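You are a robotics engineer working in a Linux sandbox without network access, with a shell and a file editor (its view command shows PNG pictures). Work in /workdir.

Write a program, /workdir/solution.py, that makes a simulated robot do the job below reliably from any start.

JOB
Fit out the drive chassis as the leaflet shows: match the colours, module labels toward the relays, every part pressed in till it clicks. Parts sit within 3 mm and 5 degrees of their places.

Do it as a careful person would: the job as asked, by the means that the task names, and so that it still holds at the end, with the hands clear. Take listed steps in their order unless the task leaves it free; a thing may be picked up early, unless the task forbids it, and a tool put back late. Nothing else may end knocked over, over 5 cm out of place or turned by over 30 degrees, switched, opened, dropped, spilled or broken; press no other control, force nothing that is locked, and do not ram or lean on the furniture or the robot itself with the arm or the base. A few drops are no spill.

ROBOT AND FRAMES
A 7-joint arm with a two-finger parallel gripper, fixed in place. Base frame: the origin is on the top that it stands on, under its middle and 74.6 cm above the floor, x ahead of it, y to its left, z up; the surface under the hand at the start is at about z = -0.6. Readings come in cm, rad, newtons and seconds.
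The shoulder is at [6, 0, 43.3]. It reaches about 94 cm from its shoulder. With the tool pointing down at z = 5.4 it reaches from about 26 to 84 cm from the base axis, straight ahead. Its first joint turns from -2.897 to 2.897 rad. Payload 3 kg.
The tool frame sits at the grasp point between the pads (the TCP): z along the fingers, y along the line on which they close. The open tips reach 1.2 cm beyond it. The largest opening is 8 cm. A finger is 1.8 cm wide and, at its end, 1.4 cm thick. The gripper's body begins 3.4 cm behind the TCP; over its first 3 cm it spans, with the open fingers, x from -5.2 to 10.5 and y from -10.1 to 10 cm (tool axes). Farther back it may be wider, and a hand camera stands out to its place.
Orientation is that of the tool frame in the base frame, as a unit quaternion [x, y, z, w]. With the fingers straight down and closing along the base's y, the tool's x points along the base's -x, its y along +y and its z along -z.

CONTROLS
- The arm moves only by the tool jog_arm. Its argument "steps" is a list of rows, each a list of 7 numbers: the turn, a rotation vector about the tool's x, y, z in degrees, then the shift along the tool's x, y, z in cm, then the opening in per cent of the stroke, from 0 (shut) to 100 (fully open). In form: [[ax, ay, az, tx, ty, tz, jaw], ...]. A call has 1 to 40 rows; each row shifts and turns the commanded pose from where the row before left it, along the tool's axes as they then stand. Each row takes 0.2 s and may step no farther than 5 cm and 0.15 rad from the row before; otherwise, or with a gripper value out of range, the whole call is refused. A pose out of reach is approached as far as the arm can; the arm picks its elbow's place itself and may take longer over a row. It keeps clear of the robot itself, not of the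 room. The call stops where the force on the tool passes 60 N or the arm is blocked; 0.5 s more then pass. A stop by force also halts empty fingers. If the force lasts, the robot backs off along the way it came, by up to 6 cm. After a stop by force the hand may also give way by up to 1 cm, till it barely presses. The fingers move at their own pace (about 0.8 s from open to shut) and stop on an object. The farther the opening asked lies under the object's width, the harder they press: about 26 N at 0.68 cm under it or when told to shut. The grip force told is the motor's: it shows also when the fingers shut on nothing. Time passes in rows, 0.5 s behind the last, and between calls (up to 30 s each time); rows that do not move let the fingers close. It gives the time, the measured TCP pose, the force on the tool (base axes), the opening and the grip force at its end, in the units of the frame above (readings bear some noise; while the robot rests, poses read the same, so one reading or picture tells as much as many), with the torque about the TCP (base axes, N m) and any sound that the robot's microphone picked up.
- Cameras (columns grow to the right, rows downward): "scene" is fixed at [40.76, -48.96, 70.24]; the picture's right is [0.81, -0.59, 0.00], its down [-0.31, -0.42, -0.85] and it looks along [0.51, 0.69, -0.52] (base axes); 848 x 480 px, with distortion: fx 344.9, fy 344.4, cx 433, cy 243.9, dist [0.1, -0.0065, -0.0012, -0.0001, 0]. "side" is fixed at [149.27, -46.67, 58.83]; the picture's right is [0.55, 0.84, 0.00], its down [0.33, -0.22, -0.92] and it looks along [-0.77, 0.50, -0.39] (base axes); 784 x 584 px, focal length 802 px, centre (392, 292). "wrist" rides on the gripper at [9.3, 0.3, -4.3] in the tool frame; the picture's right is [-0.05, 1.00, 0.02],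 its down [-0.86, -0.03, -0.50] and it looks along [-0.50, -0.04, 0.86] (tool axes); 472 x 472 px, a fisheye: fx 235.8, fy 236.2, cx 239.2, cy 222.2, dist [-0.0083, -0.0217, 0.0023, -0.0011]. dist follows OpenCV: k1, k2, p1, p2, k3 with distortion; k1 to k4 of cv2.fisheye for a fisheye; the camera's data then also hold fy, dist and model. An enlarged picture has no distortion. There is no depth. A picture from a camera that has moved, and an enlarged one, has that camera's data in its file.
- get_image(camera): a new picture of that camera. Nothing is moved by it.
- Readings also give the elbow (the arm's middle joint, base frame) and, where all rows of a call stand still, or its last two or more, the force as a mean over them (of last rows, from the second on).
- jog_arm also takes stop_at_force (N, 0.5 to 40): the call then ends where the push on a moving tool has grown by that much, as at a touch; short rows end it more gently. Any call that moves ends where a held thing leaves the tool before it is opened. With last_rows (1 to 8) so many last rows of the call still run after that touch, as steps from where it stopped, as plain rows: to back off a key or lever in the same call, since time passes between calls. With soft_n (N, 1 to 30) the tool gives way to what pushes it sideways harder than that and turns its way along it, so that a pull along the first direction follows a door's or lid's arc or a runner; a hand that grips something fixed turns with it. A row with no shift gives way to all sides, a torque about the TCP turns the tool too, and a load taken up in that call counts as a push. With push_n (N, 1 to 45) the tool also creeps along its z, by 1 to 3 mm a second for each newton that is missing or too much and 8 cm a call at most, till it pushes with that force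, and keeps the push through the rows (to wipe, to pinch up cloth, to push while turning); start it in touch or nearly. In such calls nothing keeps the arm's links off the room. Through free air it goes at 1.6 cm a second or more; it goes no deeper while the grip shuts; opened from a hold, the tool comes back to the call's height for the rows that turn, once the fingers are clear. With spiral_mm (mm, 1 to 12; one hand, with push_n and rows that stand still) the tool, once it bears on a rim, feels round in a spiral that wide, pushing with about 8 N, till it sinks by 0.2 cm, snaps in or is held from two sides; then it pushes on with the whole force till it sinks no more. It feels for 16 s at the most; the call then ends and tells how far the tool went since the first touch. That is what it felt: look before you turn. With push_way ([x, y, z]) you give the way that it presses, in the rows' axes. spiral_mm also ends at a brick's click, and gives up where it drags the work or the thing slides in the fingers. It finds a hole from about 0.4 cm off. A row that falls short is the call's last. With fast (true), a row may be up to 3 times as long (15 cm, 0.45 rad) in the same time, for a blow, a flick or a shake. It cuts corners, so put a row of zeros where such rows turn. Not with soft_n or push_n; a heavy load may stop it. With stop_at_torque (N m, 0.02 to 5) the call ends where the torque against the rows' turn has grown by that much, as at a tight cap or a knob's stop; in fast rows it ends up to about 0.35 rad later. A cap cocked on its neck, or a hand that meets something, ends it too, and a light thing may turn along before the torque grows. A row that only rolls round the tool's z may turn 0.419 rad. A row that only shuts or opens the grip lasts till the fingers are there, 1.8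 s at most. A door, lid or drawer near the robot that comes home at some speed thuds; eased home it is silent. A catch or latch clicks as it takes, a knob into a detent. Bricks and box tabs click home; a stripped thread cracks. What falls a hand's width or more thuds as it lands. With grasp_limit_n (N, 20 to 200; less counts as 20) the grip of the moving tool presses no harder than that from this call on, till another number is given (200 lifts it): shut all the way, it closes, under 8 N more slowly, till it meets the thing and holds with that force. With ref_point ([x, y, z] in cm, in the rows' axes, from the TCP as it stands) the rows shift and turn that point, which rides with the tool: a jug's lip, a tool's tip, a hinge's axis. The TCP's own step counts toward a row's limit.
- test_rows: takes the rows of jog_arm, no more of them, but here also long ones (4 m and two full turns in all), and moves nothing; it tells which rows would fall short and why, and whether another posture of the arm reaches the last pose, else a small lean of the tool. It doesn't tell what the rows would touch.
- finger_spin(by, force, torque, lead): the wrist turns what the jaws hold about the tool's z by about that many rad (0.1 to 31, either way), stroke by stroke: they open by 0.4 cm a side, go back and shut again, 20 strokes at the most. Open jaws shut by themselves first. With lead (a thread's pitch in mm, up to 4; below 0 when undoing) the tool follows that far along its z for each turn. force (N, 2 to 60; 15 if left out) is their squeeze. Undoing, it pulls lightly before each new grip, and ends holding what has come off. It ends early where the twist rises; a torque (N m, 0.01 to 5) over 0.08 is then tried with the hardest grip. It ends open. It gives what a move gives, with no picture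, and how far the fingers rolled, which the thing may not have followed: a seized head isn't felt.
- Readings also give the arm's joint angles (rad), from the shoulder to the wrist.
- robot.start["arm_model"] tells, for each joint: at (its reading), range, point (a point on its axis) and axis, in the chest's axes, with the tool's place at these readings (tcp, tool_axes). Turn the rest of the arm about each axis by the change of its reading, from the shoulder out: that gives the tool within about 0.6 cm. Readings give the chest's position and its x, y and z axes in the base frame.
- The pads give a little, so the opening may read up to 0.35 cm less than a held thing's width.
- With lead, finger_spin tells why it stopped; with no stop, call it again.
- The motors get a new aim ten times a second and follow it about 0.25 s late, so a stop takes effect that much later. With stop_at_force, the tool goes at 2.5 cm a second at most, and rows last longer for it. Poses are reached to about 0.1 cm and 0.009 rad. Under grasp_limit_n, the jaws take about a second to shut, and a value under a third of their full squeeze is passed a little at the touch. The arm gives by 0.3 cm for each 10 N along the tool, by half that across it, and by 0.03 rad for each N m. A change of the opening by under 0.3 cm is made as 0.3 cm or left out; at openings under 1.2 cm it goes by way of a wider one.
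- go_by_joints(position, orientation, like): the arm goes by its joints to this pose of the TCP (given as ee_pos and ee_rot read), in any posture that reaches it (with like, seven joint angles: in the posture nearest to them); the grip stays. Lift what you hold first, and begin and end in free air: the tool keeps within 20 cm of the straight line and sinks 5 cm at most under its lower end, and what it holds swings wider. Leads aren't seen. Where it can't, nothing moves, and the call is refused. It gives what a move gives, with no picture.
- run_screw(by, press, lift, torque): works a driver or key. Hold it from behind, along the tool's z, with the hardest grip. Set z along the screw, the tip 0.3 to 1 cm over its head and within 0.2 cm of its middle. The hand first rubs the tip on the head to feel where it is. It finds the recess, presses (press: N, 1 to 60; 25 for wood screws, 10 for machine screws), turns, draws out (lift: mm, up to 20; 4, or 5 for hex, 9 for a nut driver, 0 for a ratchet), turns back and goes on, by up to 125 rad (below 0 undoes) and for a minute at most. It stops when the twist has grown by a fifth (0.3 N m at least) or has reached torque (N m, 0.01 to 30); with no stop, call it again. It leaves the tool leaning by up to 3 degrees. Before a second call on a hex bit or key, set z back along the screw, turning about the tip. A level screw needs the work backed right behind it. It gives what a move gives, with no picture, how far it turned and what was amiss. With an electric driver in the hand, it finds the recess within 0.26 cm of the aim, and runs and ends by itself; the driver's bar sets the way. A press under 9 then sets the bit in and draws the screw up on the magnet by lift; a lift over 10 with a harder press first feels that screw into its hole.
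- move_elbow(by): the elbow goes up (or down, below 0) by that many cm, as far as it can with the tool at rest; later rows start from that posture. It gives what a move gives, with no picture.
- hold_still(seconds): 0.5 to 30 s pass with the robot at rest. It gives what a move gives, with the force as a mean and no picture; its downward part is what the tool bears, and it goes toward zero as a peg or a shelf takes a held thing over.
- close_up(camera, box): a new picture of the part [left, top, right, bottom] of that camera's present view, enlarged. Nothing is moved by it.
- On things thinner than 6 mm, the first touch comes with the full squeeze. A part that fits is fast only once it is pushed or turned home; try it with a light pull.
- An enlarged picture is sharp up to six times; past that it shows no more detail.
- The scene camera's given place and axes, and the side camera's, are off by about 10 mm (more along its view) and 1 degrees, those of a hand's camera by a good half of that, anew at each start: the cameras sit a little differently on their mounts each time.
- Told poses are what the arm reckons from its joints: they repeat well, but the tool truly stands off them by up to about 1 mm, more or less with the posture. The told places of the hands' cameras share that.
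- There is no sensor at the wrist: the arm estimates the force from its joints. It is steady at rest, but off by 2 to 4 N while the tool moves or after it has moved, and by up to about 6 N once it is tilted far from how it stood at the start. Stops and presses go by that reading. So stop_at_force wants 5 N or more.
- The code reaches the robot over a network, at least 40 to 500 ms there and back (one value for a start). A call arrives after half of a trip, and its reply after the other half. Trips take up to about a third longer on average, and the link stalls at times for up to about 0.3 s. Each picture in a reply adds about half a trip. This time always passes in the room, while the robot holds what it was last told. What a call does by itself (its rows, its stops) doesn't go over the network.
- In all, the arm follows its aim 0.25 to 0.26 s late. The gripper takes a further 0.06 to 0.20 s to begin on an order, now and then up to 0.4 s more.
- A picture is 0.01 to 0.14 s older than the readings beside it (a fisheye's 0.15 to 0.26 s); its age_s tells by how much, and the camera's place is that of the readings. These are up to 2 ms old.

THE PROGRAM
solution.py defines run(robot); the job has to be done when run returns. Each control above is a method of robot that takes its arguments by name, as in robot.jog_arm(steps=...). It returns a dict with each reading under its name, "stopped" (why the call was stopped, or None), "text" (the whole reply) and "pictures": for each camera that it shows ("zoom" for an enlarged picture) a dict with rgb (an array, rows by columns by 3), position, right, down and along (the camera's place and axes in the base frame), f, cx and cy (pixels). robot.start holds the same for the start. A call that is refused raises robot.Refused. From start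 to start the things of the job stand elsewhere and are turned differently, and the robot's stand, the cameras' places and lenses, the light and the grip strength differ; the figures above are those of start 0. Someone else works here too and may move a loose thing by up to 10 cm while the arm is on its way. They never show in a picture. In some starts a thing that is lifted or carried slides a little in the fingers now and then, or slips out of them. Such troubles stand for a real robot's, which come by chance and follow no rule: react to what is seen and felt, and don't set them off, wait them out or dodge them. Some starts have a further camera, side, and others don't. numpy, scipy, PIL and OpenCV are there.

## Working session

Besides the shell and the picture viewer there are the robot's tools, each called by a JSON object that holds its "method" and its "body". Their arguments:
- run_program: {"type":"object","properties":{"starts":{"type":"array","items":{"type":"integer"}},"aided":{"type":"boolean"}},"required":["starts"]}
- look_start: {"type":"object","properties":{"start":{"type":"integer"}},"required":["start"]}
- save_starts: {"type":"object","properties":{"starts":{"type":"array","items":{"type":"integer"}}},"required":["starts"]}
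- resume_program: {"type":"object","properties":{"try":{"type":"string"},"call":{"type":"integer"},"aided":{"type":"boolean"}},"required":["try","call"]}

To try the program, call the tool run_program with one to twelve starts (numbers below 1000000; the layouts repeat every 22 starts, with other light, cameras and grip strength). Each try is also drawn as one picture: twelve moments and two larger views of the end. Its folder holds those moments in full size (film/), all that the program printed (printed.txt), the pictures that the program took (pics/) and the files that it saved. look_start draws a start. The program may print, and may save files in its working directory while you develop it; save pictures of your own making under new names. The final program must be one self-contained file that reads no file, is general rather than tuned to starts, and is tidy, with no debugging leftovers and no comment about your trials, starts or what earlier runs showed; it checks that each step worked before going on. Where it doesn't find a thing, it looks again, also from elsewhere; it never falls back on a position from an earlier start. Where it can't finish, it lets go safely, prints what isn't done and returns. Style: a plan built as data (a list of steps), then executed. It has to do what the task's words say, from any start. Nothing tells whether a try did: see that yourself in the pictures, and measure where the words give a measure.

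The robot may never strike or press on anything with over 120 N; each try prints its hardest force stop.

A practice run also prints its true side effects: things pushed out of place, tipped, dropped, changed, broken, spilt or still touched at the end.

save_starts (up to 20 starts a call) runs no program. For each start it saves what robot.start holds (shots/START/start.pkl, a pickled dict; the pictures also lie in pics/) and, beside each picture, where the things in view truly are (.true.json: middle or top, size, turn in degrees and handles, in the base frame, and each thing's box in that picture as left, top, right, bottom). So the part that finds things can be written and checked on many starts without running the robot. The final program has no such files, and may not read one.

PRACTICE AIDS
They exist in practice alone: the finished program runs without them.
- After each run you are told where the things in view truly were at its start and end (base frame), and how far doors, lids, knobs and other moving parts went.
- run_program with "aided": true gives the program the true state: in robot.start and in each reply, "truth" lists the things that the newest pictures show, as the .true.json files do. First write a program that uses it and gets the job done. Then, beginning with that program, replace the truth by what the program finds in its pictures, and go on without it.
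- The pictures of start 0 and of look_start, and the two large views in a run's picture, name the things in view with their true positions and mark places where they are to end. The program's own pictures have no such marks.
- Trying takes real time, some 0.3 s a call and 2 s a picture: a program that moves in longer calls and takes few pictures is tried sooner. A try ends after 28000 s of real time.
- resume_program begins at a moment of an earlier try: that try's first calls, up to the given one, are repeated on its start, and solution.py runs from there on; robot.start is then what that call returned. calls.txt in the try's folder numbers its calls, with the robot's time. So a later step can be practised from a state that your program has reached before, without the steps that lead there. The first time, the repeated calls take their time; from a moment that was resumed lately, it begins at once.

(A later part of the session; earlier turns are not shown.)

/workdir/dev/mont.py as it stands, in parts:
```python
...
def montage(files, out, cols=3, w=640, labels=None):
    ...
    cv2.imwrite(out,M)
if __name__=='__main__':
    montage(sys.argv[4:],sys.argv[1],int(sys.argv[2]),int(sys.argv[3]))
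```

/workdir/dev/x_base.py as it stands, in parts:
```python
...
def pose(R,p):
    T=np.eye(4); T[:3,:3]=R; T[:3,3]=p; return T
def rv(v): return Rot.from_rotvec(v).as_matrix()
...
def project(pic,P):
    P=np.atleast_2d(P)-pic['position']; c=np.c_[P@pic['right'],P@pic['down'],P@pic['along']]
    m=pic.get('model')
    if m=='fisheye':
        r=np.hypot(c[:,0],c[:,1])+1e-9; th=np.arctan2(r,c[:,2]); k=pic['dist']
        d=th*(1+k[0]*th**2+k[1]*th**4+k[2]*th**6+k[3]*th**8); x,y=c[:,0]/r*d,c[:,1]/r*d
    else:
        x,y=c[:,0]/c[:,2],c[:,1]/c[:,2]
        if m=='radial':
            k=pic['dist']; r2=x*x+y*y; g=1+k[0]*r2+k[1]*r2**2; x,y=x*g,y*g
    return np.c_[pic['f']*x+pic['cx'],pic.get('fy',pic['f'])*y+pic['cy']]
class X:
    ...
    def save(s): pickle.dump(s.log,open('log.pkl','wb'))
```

{"method": "run_program", "body": {"starts": [1,5], "aided": true}}

```text
start 1: the program ran to its end; ended at 278 s after 222 calls; force stops 0; side effects: none; picture: runs/007_start1/film.png
truly, at the start (base frame, cm): drive chassis middle [56.5, 22.2, 1.7], turned 154.0 degrees; white power module middle [44.0, -13.1, 0.7], turned 133.0 degrees; orange drive module middle [70.2, 4.9, 2.4], turned -80.0 degrees; yellow drive module middle [67.0, -11.2, 3.5], turned 101.0 degrees; teal drive module middle [42.6, -4.1, 0.7], turned 119.0 degrees; white terminal plug middle [63.0, 52.1, 0.2], turned -141.0 degrees; orange terminal plug middle [55.4, 54.0, 1.9], turned 99.0 degrees; yellow terminal plug middle [49.8, 46.8, 1.9], turned -77.0 degrees; teal terminal plug middle [65.2, 45.0, 0.2], turned 129.0 degrees; plug-in relay middle [51.1, 41.2, 2.6], turned -77.0 degrees; plug-in relay middle [48.4, 52.4, 2.6], turned -77.0 degrees; plug-in relay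 middle [37.7, 32.7, 0.5], turned 178.0 degrees; red flat fuse middle [33.2, 55.6, -0.1], turned -63.0 degrees; blue flat fuse middle [42.1, 44.0, 2.0], turned -77.0 degrees; clock battery middle [38.0, 53.1, 3.0], turned -34.0 degrees; drive chassis leaflet middle [25.5, 16.3, 12.7], turned 105.0 degrees
truly, at the end (base frame, cm): drive chassis middle [56.5, 22.2, 1.7], turned 154.0 degrees; white power module middle [44.0, -13.1, 0.7], turned 133.0 degrees; orange drive module middle [70.2, 4.9, 2.4], turned -80.0 degrees; yellow drive module middle [67.0, -11.2, 3.5], turned 101.0 degrees; teal drive module middle [42.6, -4.1, 0.7], turned 119.0 degrees; white terminal plug middle [63.0, 52.1, 0.2], turned -141.0 degrees; orange terminal plug middle [55.4, 54.0, 1.9], turned 99.0 degrees; yellow terminal plug middle [49.8, 46.8, 1.9], turned -77.0 degrees; teal terminal plug middle [65.2, 45.0, 0.2], turned 129.0 degrees; plug-in relay middle [51.1, 41.2, 2.6], turned -77.0 degrees; plug-in relay middle [48.4, 52.4, 2.6], turned -77.0 degrees; plug-in relay middle [37.7, 32.7, 0.5], turned 178.0 degrees; red flat fuse middle [33.2, 55.6, -0.1], turned -63.0 degrees; blue flat fuse middle [42.1, 44.0, 2.0], turned -77.0 degrees; clock battery middle [38.0, 53.1, 3.0], turned -34.0 degrees
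5 | ee_pos: [59.97, 14.97, 35.06] | ee_rot: [-0.003, 1.0, 0.003, 0.0] | force: [1.3, -0.9, 1.2] | mean force: [1.38, -0.83, 1.09] | moment: [0.01, -0.15, -0.02] | grip_width: 8.0 | finger_force: 0.1 | joint angles: [0.333, 0.127, -0.065, 2.128, 0.017, 0.885, 0.253] |  [] None
go_by_joints 2.6s  clock: 264.1 | ee_pos: [38.07, 30.56, 39.85] | ee_rot: [0.902, 0.412, -0.116, 0.06] | force: [0.6, -1.2, 0.1] | moment: [0.05, -0.04, -0.19] | grip_width: 8.0 | finger_force: 0.1 | joint angles: [0.749, -0.126, 0.024, 2.26, -0.031, 1.265, -3.211] |  [] None
   dq [-0.025  0.     0.024 -0.003  0.003  0.001 -0.003] err [ 0.036 -0.032 -0.018] [-0.08  -0.067 -0.102]
hold_still 0.5s  clock: 265.2 | ee_pos: [38.09, 30.55, 39.86] | ee_rot: [0.902, 0.411, -0.116, 0.06] | force: [0.7, -1.3, 0.4] | mean force: [0.64, -1.26, 0.19] | moment: [0.07, -0.04, -0.19] | grip_width: 8.0 | finger_force: 0.1 | joint angles: [0.749, -0.126, 0.024, 2.26, -0.031, 1.265, -3.21] |  [] None
get_image 1.1s ['wrist'] taken [] None
close_up 0.6s ['zoom'] 1.09 times; it has an f, cx and cy of its own [] None
go_by_joints 2.8s  clock: 271.2 | ee_pos: [59.99, 14.97, 35.06] | ee_rot: [-0.001, 1.0, 0.0, -0.001] | force: [0.1, -0.2, 0.4] | moment: [-0.06, -0.08, -0.1] | grip_width: 8.0 | finger_force: 0.2 | joint angles: [0.305, 0.129, -0.035, 2.124, 0.005, 0.89, 0.265] |  [] None
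   dq [ 0.034 -0.001 -0.035 -0.001  0.005  0.003 -0.006] err [ 0.01 -0.03 -0.06] [ 0.     0.115 -0.115]
hold_still 0.5s  clock: 272.4 | ee_pos: [59.99, 14.97, 35.07] | ee_rot: [-0.001, 1.0, 0.0, -0.001] | force: [0.4, -0.3, 0.4] | mean force: [0.36, -0.34, 0.34] | moment: [-0.05, -0.06, -0.1] | grip_width: 8.0 | finger_force: 0.1 | joint angles: [0.305, 0.129, -0.035, 2.124, 0.005, 0.89, 0.264] |  [] None
go_by_joints 2.0s  clock: 276.6 | ee_pos: [49.89, 15.07, 58.03] | ee_rot: [0.754, -0.319, -0.533, -0.212] | force: [1.3, 1.0, -0.3] | moment: [0.02, -0.04, 0.1] | grip_width: 8.0 | finger_force: 0.0 | joint angles: [-0.058, 0.138, 0.017, 1.726, 0.873, 2.173, -2.222] |  [] None
   dq [-0.016  0.001  0.017 -0.002  0.002 -0.     0.004] err [-0.065 -0.013 -0.004] [ 0.056 -0.105  0.045]
hold_still 0.5s  clock: 277.8 | ee_pos: [49.91, 15.05, 58.0] | ee_rot: [0.754, -0.32, -0.534, -0.211] | force: [1.2, 0.9, -0.1] | mean force: [1.25, 1.05, -0.24] | moment: [0.01, -0.06, 0.08] | grip_width: 8.0 | finger_force: 0.1 | joint angles: [-0.058, 0.138, 0.017, 1.726, 0.871, 2.173, -2.222] |  [] None
get_image 0.7s ['wrist'] taken [] None

start 5: the program ran to its end; ended at 359 s after 252 calls; force stops 0; side effects: none; picture: runs/007_start5/film.png
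truly, at the start (base frame, cm): drive chassis middle [57.1, 26.4, 1.7], turned 22.0 degrees; white power module middle [37.5, -12.5, 0.7], turned 15.0 degrees; orange drive module middle [73.7, 8.3, 0.7], turned 92.0 degrees; yellow drive module middle [63.8, -4.1, 3.6], turned 102.0 degrees; teal drive module middle [49.9, -17.2, 0.7], turned -143.0 degrees; white terminal plug middle [60.0, 59.8, 0.2], turned -136.0 degrees; orange terminal plug middle [63.5, 52.2, 0.2], turned 71.0 degrees; yellow terminal plug middle [48.7, 47.4, 1.9], turned -78.0 degrees; teal terminal plug middle [67.5, 47.6, 0.7], turned 49.0 degrees; plug-in relay middle [49.9, 41.5, 2.7], turned -73.0 degrees; plug-in relay middle [47.6, 53.2, 2.7], turned -78.0 degrees; plug-in relay middle [41.7, 39.8, 2.7], turned -78.0 degrees; red flat fuse middle [30.0, 45.2, -0.1], turned 172.0 degrees; blue flat fuse middle [40.7, 44.7, 2.0], turned -78.0 degrees; clock battery middle [39.7, 50.7, 3.0], turned 23.0 degrees; chassis module board middle [56.9, -1.3, 0.4], turned 102.0 degrees
truly, at the end (base frame, cm): drive chassis middle [57.1, 26.4, 1.7], turned 22.0 degrees; white power module middle [37.5, -12.5, 0.7], turned 15.0 degrees; orange drive module middle [73.7, 8.3, 0.7], turned 92.0 degrees; yellow drive module middle [63.8, -4.1, 3.6], turned 102.0 degrees; teal drive module middle [49.9, -17.2, 0.7], turned -143.0 degrees; white terminal plug middle [60.0, 59.8, 0.2], turned -136.0 degrees; orange terminal plug middle [63.5, 52.2, 0.2], turned 71.0 degrees; yellow terminal plug middle [48.7, 47.4, 1.9], turned -78.0 degrees; teal terminal plug middle [67.5, 47.6, 0.7], turned 49.0 degrees; plug-in relay middle [49.9, 41.5, 2.7], turned -73.0 degrees; plug-in relay middle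 [47.6, 53.2, 2.7], turned -78.0 degrees; plug-in relay middle [41.7, 39.8, 2.7], turned -78.0 degrees; red flat fuse middle [30.0, 45.2, -0.1], turned 172.0 degrees; blue flat fuse middle [40.7, 44.7, 2.0], turned -78.0 degrees; clock battery middle [39.7, 50.7, 3.0], turned 23.0 degrees
 | moment: [-0.18, -0.14, 0.03] | grip_width: 7.99 | finger_force: 0.0 | joint angles: [0.339, 0.129, -0.068, 2.124, 0.01, 0.888, 0.264] |  ['stops so far: 1'] None
go_by_joints 2.6s  clock: 344.1 | ee_pos: [38.03, 31.14, 39.08] | ee_rot: [0.913, 0.397, -0.067, 0.066] | force: [0.5, -0.9, -0.2] | moment: [0.08, -0.11, 0.26] | grip_width: 7.99 | finger_force: 0.0 | joint angles: [0.74, -0.157, 0.056, 2.327, -0.068, 1.147, -3.135] |  ['stops so far: 1'] None
   dq [-0.056 -0.002  0.056  0.002  0.007 -0.002 -0.008] err [-0.014 -0.044 -0.01 ] [-0.19   0.103 -0.103]
hold_still 0.9s  clock: 345.3 | ee_pos: [38.04, 31.13, 39.08] | ee_rot: [0.913, 0.397, -0.067, 0.066] | force: [0.6, -1.2, -0.2] | mean force: [0.6, -1.02, -0.11] | moment: [0.12, -0.13, 0.27] | grip_width: 7.99 | finger_force: 0.0 | joint angles: [0.74, -0.157, 0.056, 2.327, -0.068, 1.147, -3.133] |  ['stops so far: 1'] None
get_image 0.7s ['wrist'] taken [] None
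close_up 0.7s ['zoom'] 0.96 times; it has an f, cx and cy of its own [] None
go_by_joints 2.6s  clock: 351.6 | ee_pos: [59.94, 15.06, 35.04] | ee_rot: [-0.002, 1.0, 0.002, 0.001] | force: [-2.0, -0.1, 1.5] | moment: [0.08, -0.32, 0.01] | grip_width: 7.99 | finger_force: 0.0 | joint angles: [0.284, 0.127, -0.012, 2.128, 0.005, 0.883, 0.264] |  ['stops so far: 1'] None
   dq [ 0.013 -0.002 -0.012  0.002  0.005 -0.004 -0.007] err [ 0.06  0.06 -0.04] [-0.229 -0.115 -0.229]
hold_still 0.6s  clock: 352.8 | ee_pos: [59.93, 15.07, 35.04] | ee_rot: [-0.003, 1.0, 0.002, 0.001] | force: [-1.9, -0.3, 1.3] | mean force: [-1.98, -0.24, 1.33] | moment: [0.1, -0.31, 0.01] | grip_width: 7.99 | finger_force: 0.1 | joint angles: [0.284, 0.127, -0.012, 2.128, 0.005, 0.883, 0.264] |  ['stops so far: 1'] None
go_by_joints 2.0s  clock: 357.3 | ee_pos: [49.9, 15.63, 57.14] | ee_rot: [0.776, -0.33, -0.511, -0.169] | force: [0.6, 1.5, -1.3] | moment: [0.14, 0.13, -0.28] | grip_width: 7.99 | finger_force: 0.1 | joint angles: [-0.052, 0.14, 0.052, 1.703, 0.789, 2.142, -2.199] |  ['stops so far: 1'] None
   dq [-0.046  0.     0.052 -0.002 -0.008 -0.006 -0.   ] err [-0.019 -0.028  0.039] [-0.169  0.321 -0.194]
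hold_still 0.6s  clock: 358.5 | ee_pos: [49.9, 15.62, 57.14] | ee_rot: [0.775, -0.331, -0.511, -0.169] | force: [0.7, 1.9, -1.5] | mean force: [0.63, 1.74, -1.4] | moment: [0.13, 0.14, -0.24] | grip_width: 7.99 | finger_force: 0.0 | joint angles: [-0.052, 0.14, 0.052, 1.705, 0.789, 2.142, -2.197] |  ['stops so far: 1'] None
get_image 0.7s ['wrist'] taken [] None
```

```bash
cd /workdir; d=$(ls -d runs/* | tail -1); echo $d; grep -E "^step|^\{" $d/printed.txt | cut -c1-400; grep -E "dq|REFUSED|no ik" $d/printed.txt | head -24
```

```text
runs/007_start5
step 0 [58.0, 15.01, 30.01] [0.001, 1.0, -0.001, 0.002] [58.0, 15.0, 30.01] [0.001, 1.0, -0.001, 0.002]
step 0 [58.0, 15.0, 30.01] [0.001, 1.0, -0.001, 0.002] [58.0, 15.0, 30.01] [0.001, 1.0, -0.001, 0.002]
step 0 [58.0, 15.0, 30.01] [0.001, 1.0, -0.001, 0.002] [58.0, 15.0, 30.01] [0.001, 1.0, -0.001, 0.002]
step 0 [58.0, 15.0, 30.01] [0.001, 1.0, -0.001, 0.002] [58.0, 15.0, 30.01] [0.001, 1.0, -0.001, 0.002]
step 0.02 [58.0, 15.0, 30.01] [0.001, 1.0, -0.001, 0.002] [58.0, 15.0, 30.01] [0.001, 1.0, -0.001, 0.002]
step 0.02 [58.0, 15.0, 30.01] [0.001, 1.0, -0.001, 0.002] [58.0, 15.0, 30.01] [0.001, 1.0, -0.001, 0.002]
step 0.02 [58.0, 15.0, 30.01] [0.001, 1.0, -0.001, 0.002] [58.0, 15.0, 30.01] [0.001, 1.0, -0.001, 0.002]
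step 0.02 [57.89, 14.97, 30.0] [0.001, 1.0, -0.001, 0.002] [57.9, 14.97, 30.0] [0.001, 1.0, -0.001, 0.002]
step 0.02 [57.9, 14.97, 30.0] [0.001, 1.0, -0.001, 0.002] [57.9, 14.97, 30.0] [0.001, 1.0, -0.001, 0.002]
step 0.02 [57.9, 14.97, 30.0] [0.001, 1.0, -0.001, 0.002] [57.9, 14.97, 30.0] [0.001, 1.0, -0.001, 0.002]
step -0.02 [57.9, 14.97, 30.0] [0.001, 1.0, -0.001, 0.002] [57.9, 14.97, 30.0] [0.001, 1.0, -0.001, 0.002]
step -0.02 [57.9, 14.97, 30.0] [0.001, 1.0, -0.001, 0.002] [57.9, 14.97, 30.0] [0.001, 1.0, -0.001, 0.002]
step -0.02 [57.9, 14.97, 30.0] [0.001, 1.0, -0.001, 0.002] [57.9, 14.97, 30.0] [0.001, 1.0, -0.001, 0.002]
step -0.02 [57.9, 14.97, 30.0] [0.001, 1.0, -0.001, 0.002] [57.9, 14.97, 30.0] [0.001, 1.0, -0.001, 0.002]
step -0.02 [58.02, 15.02, 29.99] [0.001, 1.0, -0.001, 0.002] [58.01, 15.01, 29.99] [0.001, 1.0, -0.001, 0.002]
step -0.02 [58.01, 15.02, 29.99] [0.001, 1.0, -0.001, 0.002] [58.01, 15.01, 29.99] [0.001, 1.0, -0.001, 0.002]
step 0.1 [57.9, 14.97, 30.01] [0.001, 1.0, -0.001, 0.002] [57.91, 14.97, 30.02] [0.001, 1.0, -0.001, 0.002]
step -0.1 [58.01, 15.01, 29.98] [0.001, 1.0, -0.001, 0.002] [58.0, 15.01, 29.98] [0.001, 1.0, -0.001, 0.002]
step 0.1 [57.91, 14.97, 29.99] [0.001, 1.0, -0.001, 0.002] [57.92, 14.97, 29.99] [0.001, 1.0, -0.001, 0.002]
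step -0.1 [58.0, 15.02, 29.99] [0.001, 1.0, -0.001, 0.002] [58.0, 15.02, 29.99] [0.001, 1.0, -0.001, 0.002]
step 1 [56.95, 14.98, 29.95] [0.001, 1.0, -0.001, 0.002] [56.97, 14.97, 29.96] [0.001, 1.0, -0.001, 0.002]
step -1 [58.01, 15.02, 29.98] [0.001, 1.0, -0.001, 0.002] [57.98, 15.03, 29.98] [0.001, 1.0, -0.001, 0.002]
step 1 [56.95, 14.96, 29.96] [0.002, 1.0, -0.001, 0.002] [56.98, 14.96, 29.97] [0.001, 1.0, -0.001, 0.002]
step -1 [58.0, 14.96, 29.97] [0.001, 1.0, -0.001, 0.002] [57.98, 14.97, 29.97] [0.001, 1.0, -0.001, 0.002]
{'stopped': None, 'text': 'would fall short: row 1 (row 1: the arm is stretched; short by 33.1 cm and 0.0 rad; no clear posture reaches the last pose from here)', 'would fall short': 'row 1 (row 1: the arm is stretched; short by 33.1 cm and 0.0 rad; no clear posture reaches the last pose from here)', 'truth': [{'name': 'drive chassis', 'centre': [57.1, 26.4, 1.7], 'size': [23.8, 17.5, 4.6], 'yaw':
   dq [ 0.059 -0.001 -0.061  0.001  0.01  -0.004 -0.007] err [-0.01 -0.09 -0.02] [ 0.115 -0.229  0.115]
   dq [ 0.043 -0.001 -0.046 -0.002 -0.049  0.006  0.039] err [-0.028  0.027 -0.003] [ 0.149 -0.025  0.213]
   dq [-0.009  0.001  0.013  0.     0.005 -0.     0.001] err [-0.029 -0.073  0.032] [-0.243  0.003  0.076]
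   dq [ 0.007  0.001 -0.008 -0.002 -0.005  0.     0.006] err [ 0.033 -0.055  0.026] [ 0.006 -0.047  0.277]
   dq [-0.006 -0.001  0.006  0.001 -0.007  0.004  0.009] err [-0.046  0.006 -0.016] [-0.397 -0.074  0.097]
   dq [-0.013 -0.014 -0.006  0.031 -0.17  -0.018  0.147] err [ 0.068 -0.037  0.002] [ 0.19   0.106 -0.117]
   dq [-0.096 -0.13  -0.012 -0.013 -0.044  0.076 -0.129] err [-0.359  0.17   1.077] [-4.571 -7.626 -1.115]
   dq [ 0.007 -0.004 -0.014  0.005  0.011 -0.006 -0.001] err [ 0.045 -0.021  0.021] [-0.006  0.045  0.194]
no ik
   dq [-0.008  0.     0.007 -0.003 -0.004 -0.002  0.004] err [ 0.036  0.057 -0.026] [0.048 0.059 0.111]
   dq [-0.031  0.002  0.031 -0.004 -0.026  0.005  0.01 ] err [ 0.04  -0.004 -0.016] [ 0.045 -0.067 -0.302]
no ik
   dq [-0.021  0.002  0.021 -0.003 -0.016  0.005  0.011] err [ 0.021  0.006 -0.005] [-0.173  0.192  0.096]
   dq [ 0.     0.001 -0.002  0.001  0.005  0.002 -0.005] err [-0.007 -0.042  0.035] [-0.101  0.267 -0.033]
   dq [-0.013 -0.002  0.009  0.    -0.039  0.002  0.03 ] err [-0.016 -0.005 -0.009] [-0.095 -0.085  0.06 ]
   dq [-0.     0.002  0.002 -0.003  0.001  0.002 -0.007] err [-0.012 -0.048  0.007] [-0.091 -0.158 -0.333]
no ik
   dq [-0.028  0.004  0.024 -0.01  -0.047  0.007  0.035] err [0.018 0.014 0.041] [-0.079  0.117 -0.176]
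   dq [ 0.022 -0.002 -0.024  0.     0.018 -0.01  -0.011] err [-0.034  0.011 -0.048] [ 0.063 -0.295 -0.123]
   dq [-0.01   0.007  0.005 -0.001 -0.02   0.002  0.008] err [ 0.009  0.097 -0.096] [ 0.152  0.035 -0.246]
   dq [ 0.023 -0.003 -0.03   0.002 -0.03   0.007  0.032] err [ 0.023  0.005 -0.013] [-0.022 -0.182  0.303]
   dq [ 0.008  0.    -0.009 -0.001  0.012 -0.004 -0.006] err [ 0.     0.004 -0.012] [ 0.073 -0.254  0.113]
   dq [ 0.044  0.    -0.044 -0.001  0.015  0.011 -0.004] err [-0.014  0.048 -0.028] [-0.085  0.151  0.105]
   dq [-0.035 -0.001  0.039 -0.001 -0.08   0.004  0.055] err [-0.028 -0.023 -0.003] [-0.102  0.007  0.289]
```

```bash
cd /workdir && grep -B1 -m1 "stops so far" runs/007_start5/printed.txt | cut -c1-900; grep -E "REFUSED" runs/007*/printed.txt; cd dev; python3 -c "
import pickle,sys; from mont import *
L=pickle.load(open('../runs/007_start5/log.pkl','rb'))
print([(i,l[0]) for i,l in enumerate(L) if l[0] not in ('chq','wide')])
L=[l for l in L if l[0] in ('survey','leafz','scenecam')]
montage([l[4]['rgb'][...,::-1].copy() for l in L],'../pics/m1.png',4,472,[l[0] for l in L])
L=pickle.load(open('../runs/007_start5/log.pkl','rb'))
L=[(i,l) for i,l in enumerate(L) if ' ' in l[0]]
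montage([l[4]['rgb'][...,::-1].copy() for i,l in L],'../pics/m2.png',7,280,[str(i)+l[0] for i,l in L])
"
```

```text
close_up 0.5s ['zoom'] 3.33 times; it has an f, cx and cy of its own [] None
go_by_joints 1.3s  clock: 93.1 | ee_pos: [43.52, 26.54, 13.83] | ee_rot: [0.855, -0.055, 0.513, 0.041] | force: [-1.4, -1.8, 2.2] | moment: [0.14, 0.24, 0.39] | grip_width: 7.99 | finger_force: 0.0 | joint angles: [2.04, 1.253, -0.721, 2.529, 1.049, -0.419, -2.309] |  ['stops so far: 1', 'stopped: the arm was blocked; the commanded pose is now the measured one'] the arm was blocked; the commanded pose is now the measured one
[(0, 'survey'), (1, 'survey'), (2, 'survey'), (3, 'survey'), (4, 'ch'), (9, 'ch'), (14, 'ch'), (19, 'ch'), (24, 'ch'), (29, 'ch'), (34, 'ch'), (39, 'orange drive module'), (41, 'orange drive module'), (43, 'yellow drive module'), (45, 'yellow drive module'), (47, 'yellow drive module'), (49, 'teal drive module'), (51, 'teal drive module'), (53, 'teal drive module'), (55, 'white terminal plug'), (56, 'white terminal plug'), (57, 'orange terminal plug'), (58, 'orange terminal plug'), (59, 'yellow terminal plug'), (61, 'yellow terminal plug'), (63, 'teal terminal plug'), (64, 'teal terminal plug'), (65, 'plug-in relay'), (67, 'plug-in relay'), (69, 'plug-in relay'), (71, 'plug-in relay'), (73, 'plug-in relay'), (75, 'plug-in relay'), (77, 'plug-in relay'), (79, 'plug-in relay'), (81, 'red flat fuse'), (82, 'red flat fuse'), (83, 'red flat fuse'), (84, 'blue flat fuse'), (85, 'blue flat fuse'), (86, 'blue flat fuse'), (87, 'clock battery'), (88, 'clock battery'), (89, 'clock battery'), (90, 'leaf'), (91, 'leafz'), (92, 'leaf'), (93, 'leafz'), (94, 'leaf'), (95, 'leafz'), (96, 'scenecam')]
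```

View /workdir/pics/m1.png

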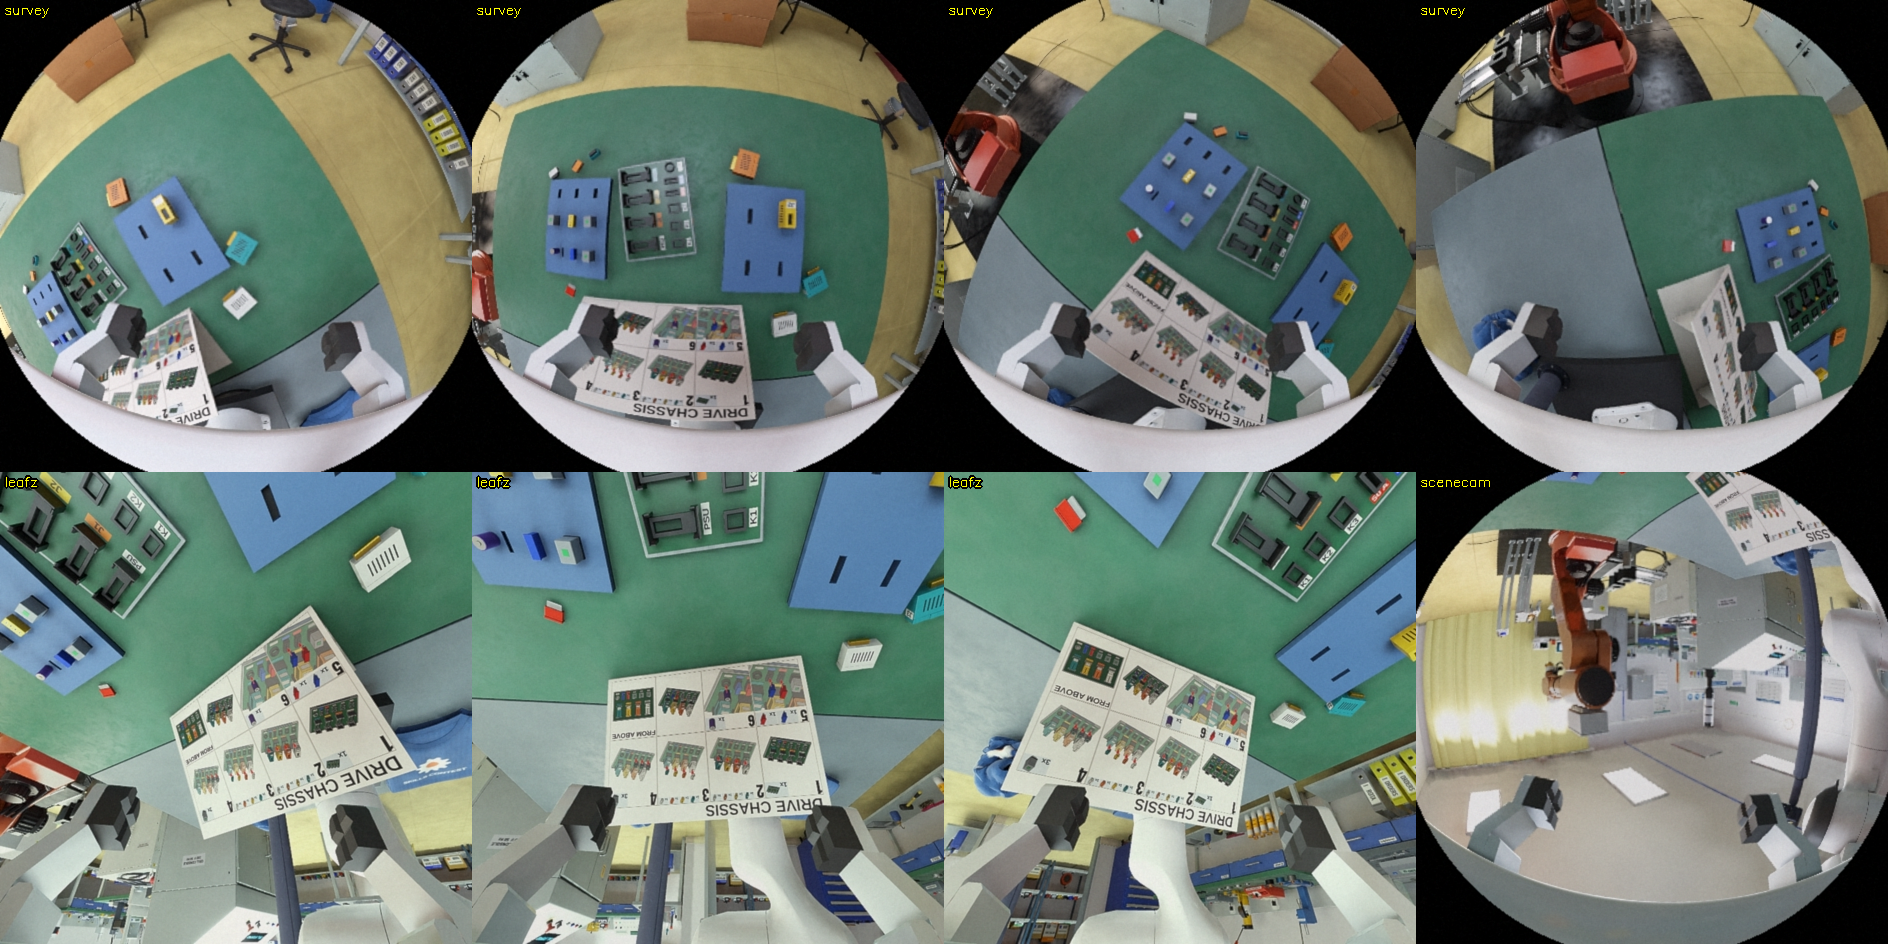

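View /workdir/pics/m2.png

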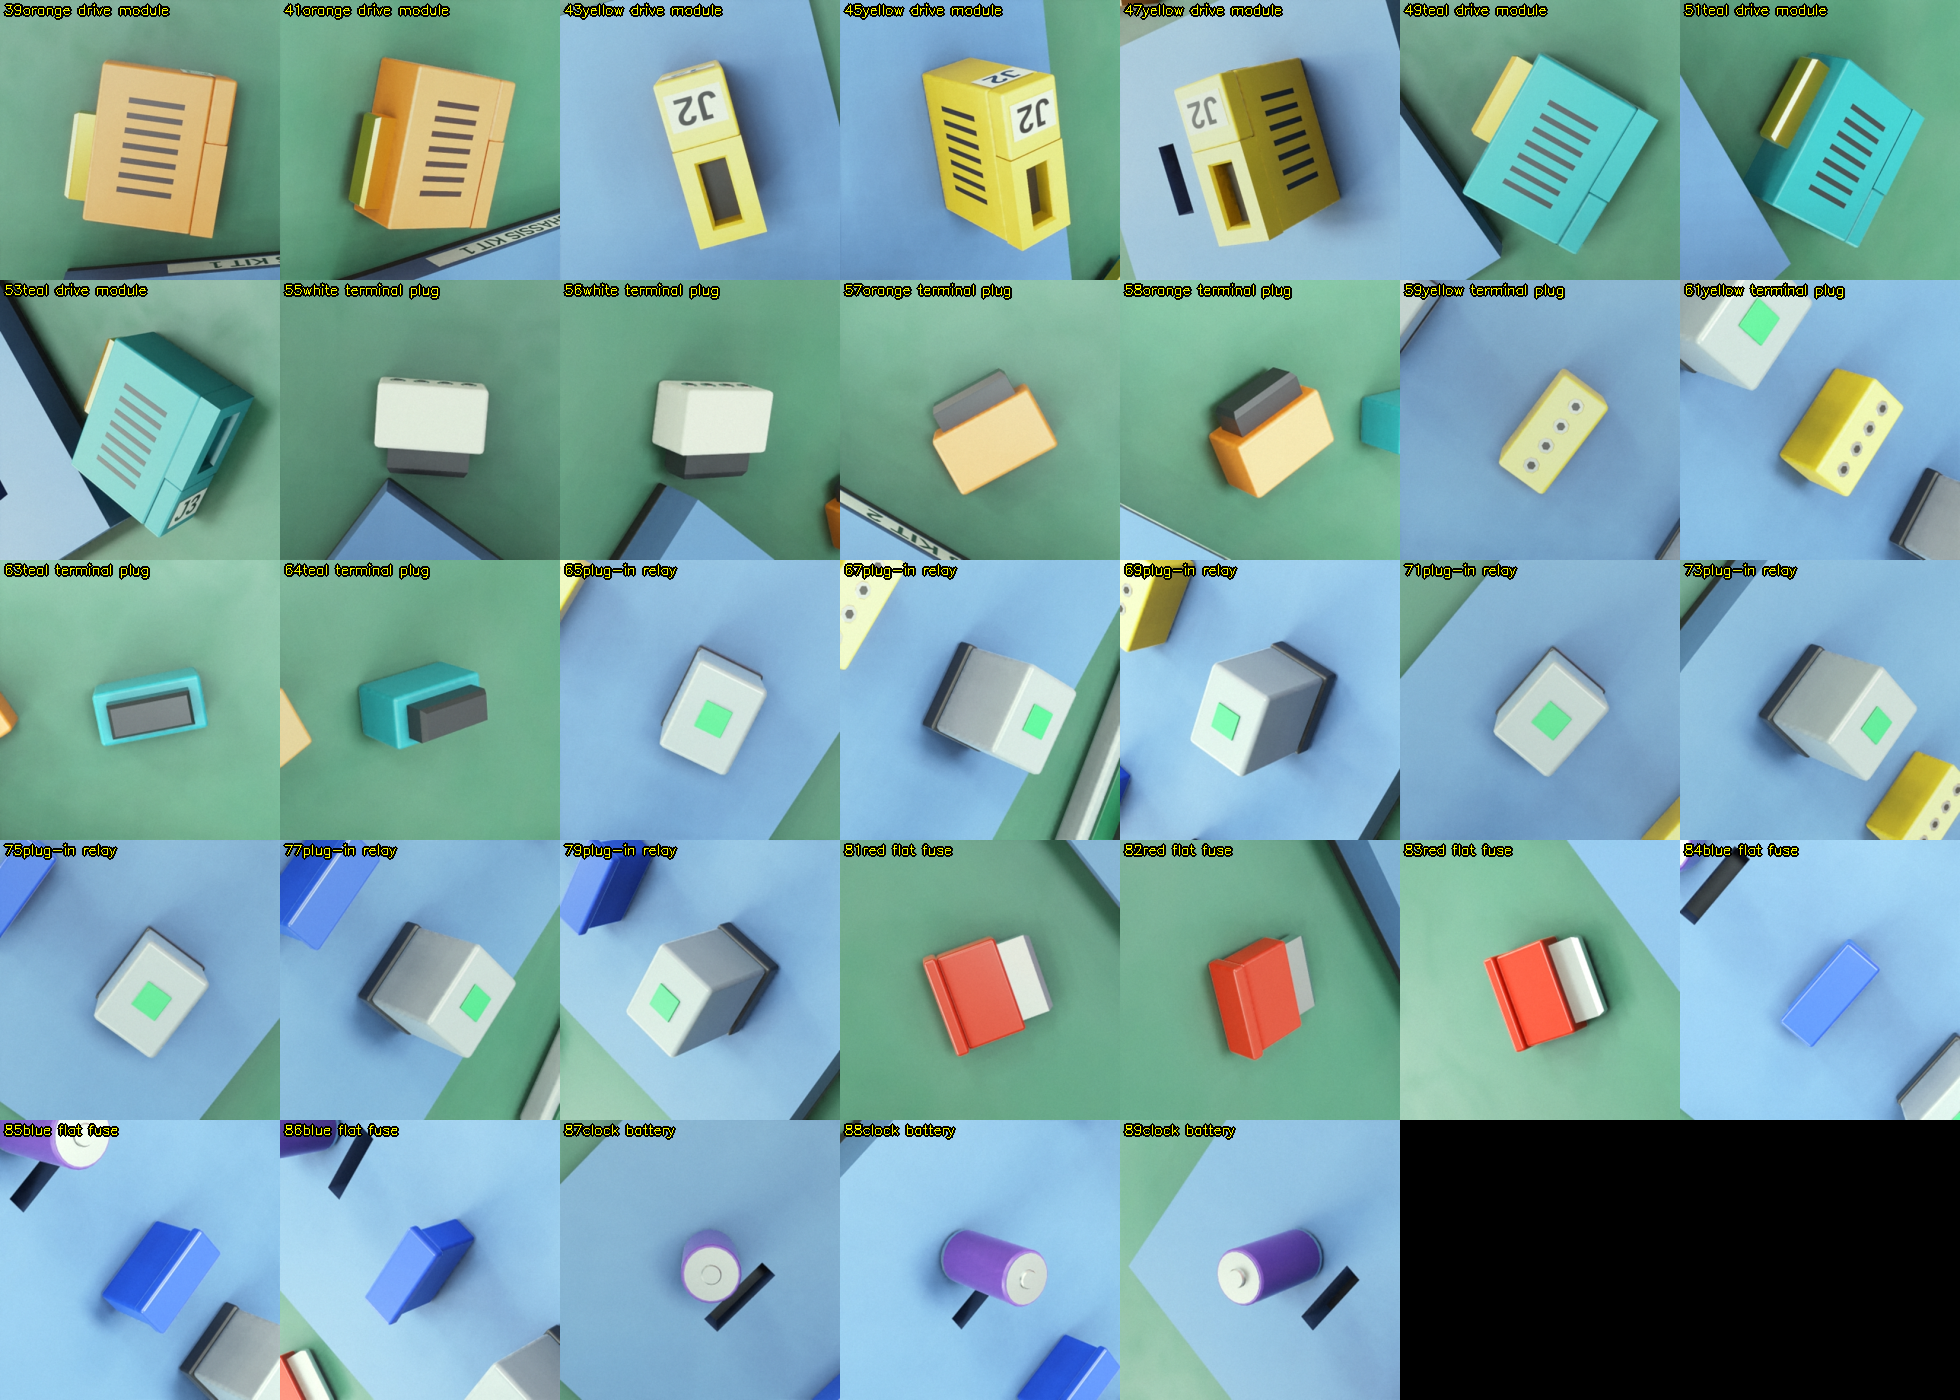

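```bash
cd /workdir/dev; cat > ba.py <<'EOF'
# offline feature bundle adjustment of the camera mount, and rectified pictures
import pickle, sys
from x_base import *
from scipy.optimize import least_squares
def cam(p):
    R=np.c_[p['right'],p['down'],p['along']]; u,_,v=np.linalg.svd(R); return pose(u@v,p['position'])
def calib(L):
    Z=[l[4] for l in L if l[0] in('ch','chq','wide','leafz') ]
    sift=cv2.SIFT_create(); F=[sift.detectAndCompute(cv2.cvtColor(p['rgb'],cv2.COLOR_RGB2GRAY),None) for p in Z]
    C=np.array([cam(p) for p in Z]); I=[];J=[];A=[];B=[]
    def ray(p,pt): return [(pt[0]-.25+.5-p['cx'])/p['f'],(pt[1]-.25+.5-p['cy'])/p['f'],1]
    bf=cv2.BFMatcher()
    for i in range(len(Z)):
        for j in range(i):
            if np.linalg.norm(C[i,:3,3]-C[j,:3,3])<4 or F[i][1] is None or F[j][1] is None or len(F[j][1])<2: continue
            for m,n in bf.knnMatch(F[i][1],F[j][1],k=2):
                if m.distance<.7*n.distance: I.append(i);J.append(j);A.append(ray(Z[i],F[i][0][m.queryIdx].pt));B.append(ray(Z[j],F[j][0][m.trainIdx].pt))
    I,J,A,B=map(np.array,(I,J,A,B))
    def res(x,k):
        D=C@pose(rv(x[:3]),x[3:6]); a=np.einsum('nij,nj->ni',D[I[k],:3,:3],A[k]); b=np.einsum('nij,nj->ni',D[J[k],:3,:3],B[k])
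        n=np.cross(a,b); return np.sum(n*(D[I[k],:3,3]-D[J[k],:3,3]),1)/np.linalg.norm(n,axis=1)
    x=np.zeros(6); al=np.arange(len(I))
    for th in (2,.8,.3,.15):
        k=al[abs(res(x,al))<th]; x=least_squares(res,x,args=(k,),loss='cauchy',f_scale=th/5).x
    print(len(k),np.degrees(x[:3]),x[3:],np.median(abs(res(x,k))))
    return pose(rv(x[:3]),x[3:6])
def fixed(p,D):
    C=cam(p)@D; return dict(p,position=C[:3,3],right=C[:3,0],down=C[:3,1],along=C[:3,2])
def ortho(p,F,ext,ppc,grid=1):
    xs=np.arange(ext[0],ext[1],1/ppc); ys=np.arange(ext[3],ext[2],-1/ppc); X_,Y_=np.meshgrid(xs,ys)
    P=np.c_[X_.ravel(),Y_.ravel(),0*X_.ravel()]@F[:3,:3].T+F[:3,3]; uv=(project(p,P)-.5).reshape(*X_.shape,2).astype('f4')
    im=cv2.remap(p['rgb'][...,::-1].copy(),uv,None,cv2.INTER_CUBIC); o=im.copy()
    for g in np.arange(np.ceil(ext[0]/grid)*grid,ext[1],grid):
        u=int(round((g-ext[0])*ppc)); cv2.line(o,(u,0),(u,9999),(255,0,255)); cv2.putText(im,'%g'%g,(u+1,12),0,.4,(0,255,255));cv2.putText(o,'%g'%g,(u+1,12),0,.4,(0,255,255))
    for g in np.arange(np.ceil(ext[2]/grid)*grid,ext[3],grid):
        v=int(round((ext[3]-g)*ppc)); cv2.line(o,(0,v),(9999,v),(255,0,255)); cv2.putText(im,'%g'%g,(0,v-2),0,.4,(0,255,255));cv2.putText(o,'%g'%g,(0,v-2),0,.4,(0,255,255))
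    return cv2.addWeighted(im,.7,o,.3,0)
if __name__=='__main__':
    for r in ('007_start1','007_start5'):
        L=pickle.load(open(f'../runs/{r}/log.pkl','rb')); D=calib(L); np.save(f'D_{r}.npy',D)
    s=23.8/24
    F=pose(rv([0,0,np.radians(22)])*s,[57.1,26.4,-.6+1.4])
    cv2.imwrite('../pics/m1.png',ortho(fixed(L[4][4],D),F,(-13,13,-10,10),55))
EOF
python3 ba.py
```

```text
5107 [-0.176  0.051  0.411] [-0.489  0.143  0.917] 0.021549370593544594
5749 [ 0.168  0.331 -0.177] [-0.462 -0.075 -0.39 ] 0.022913397525261947
```

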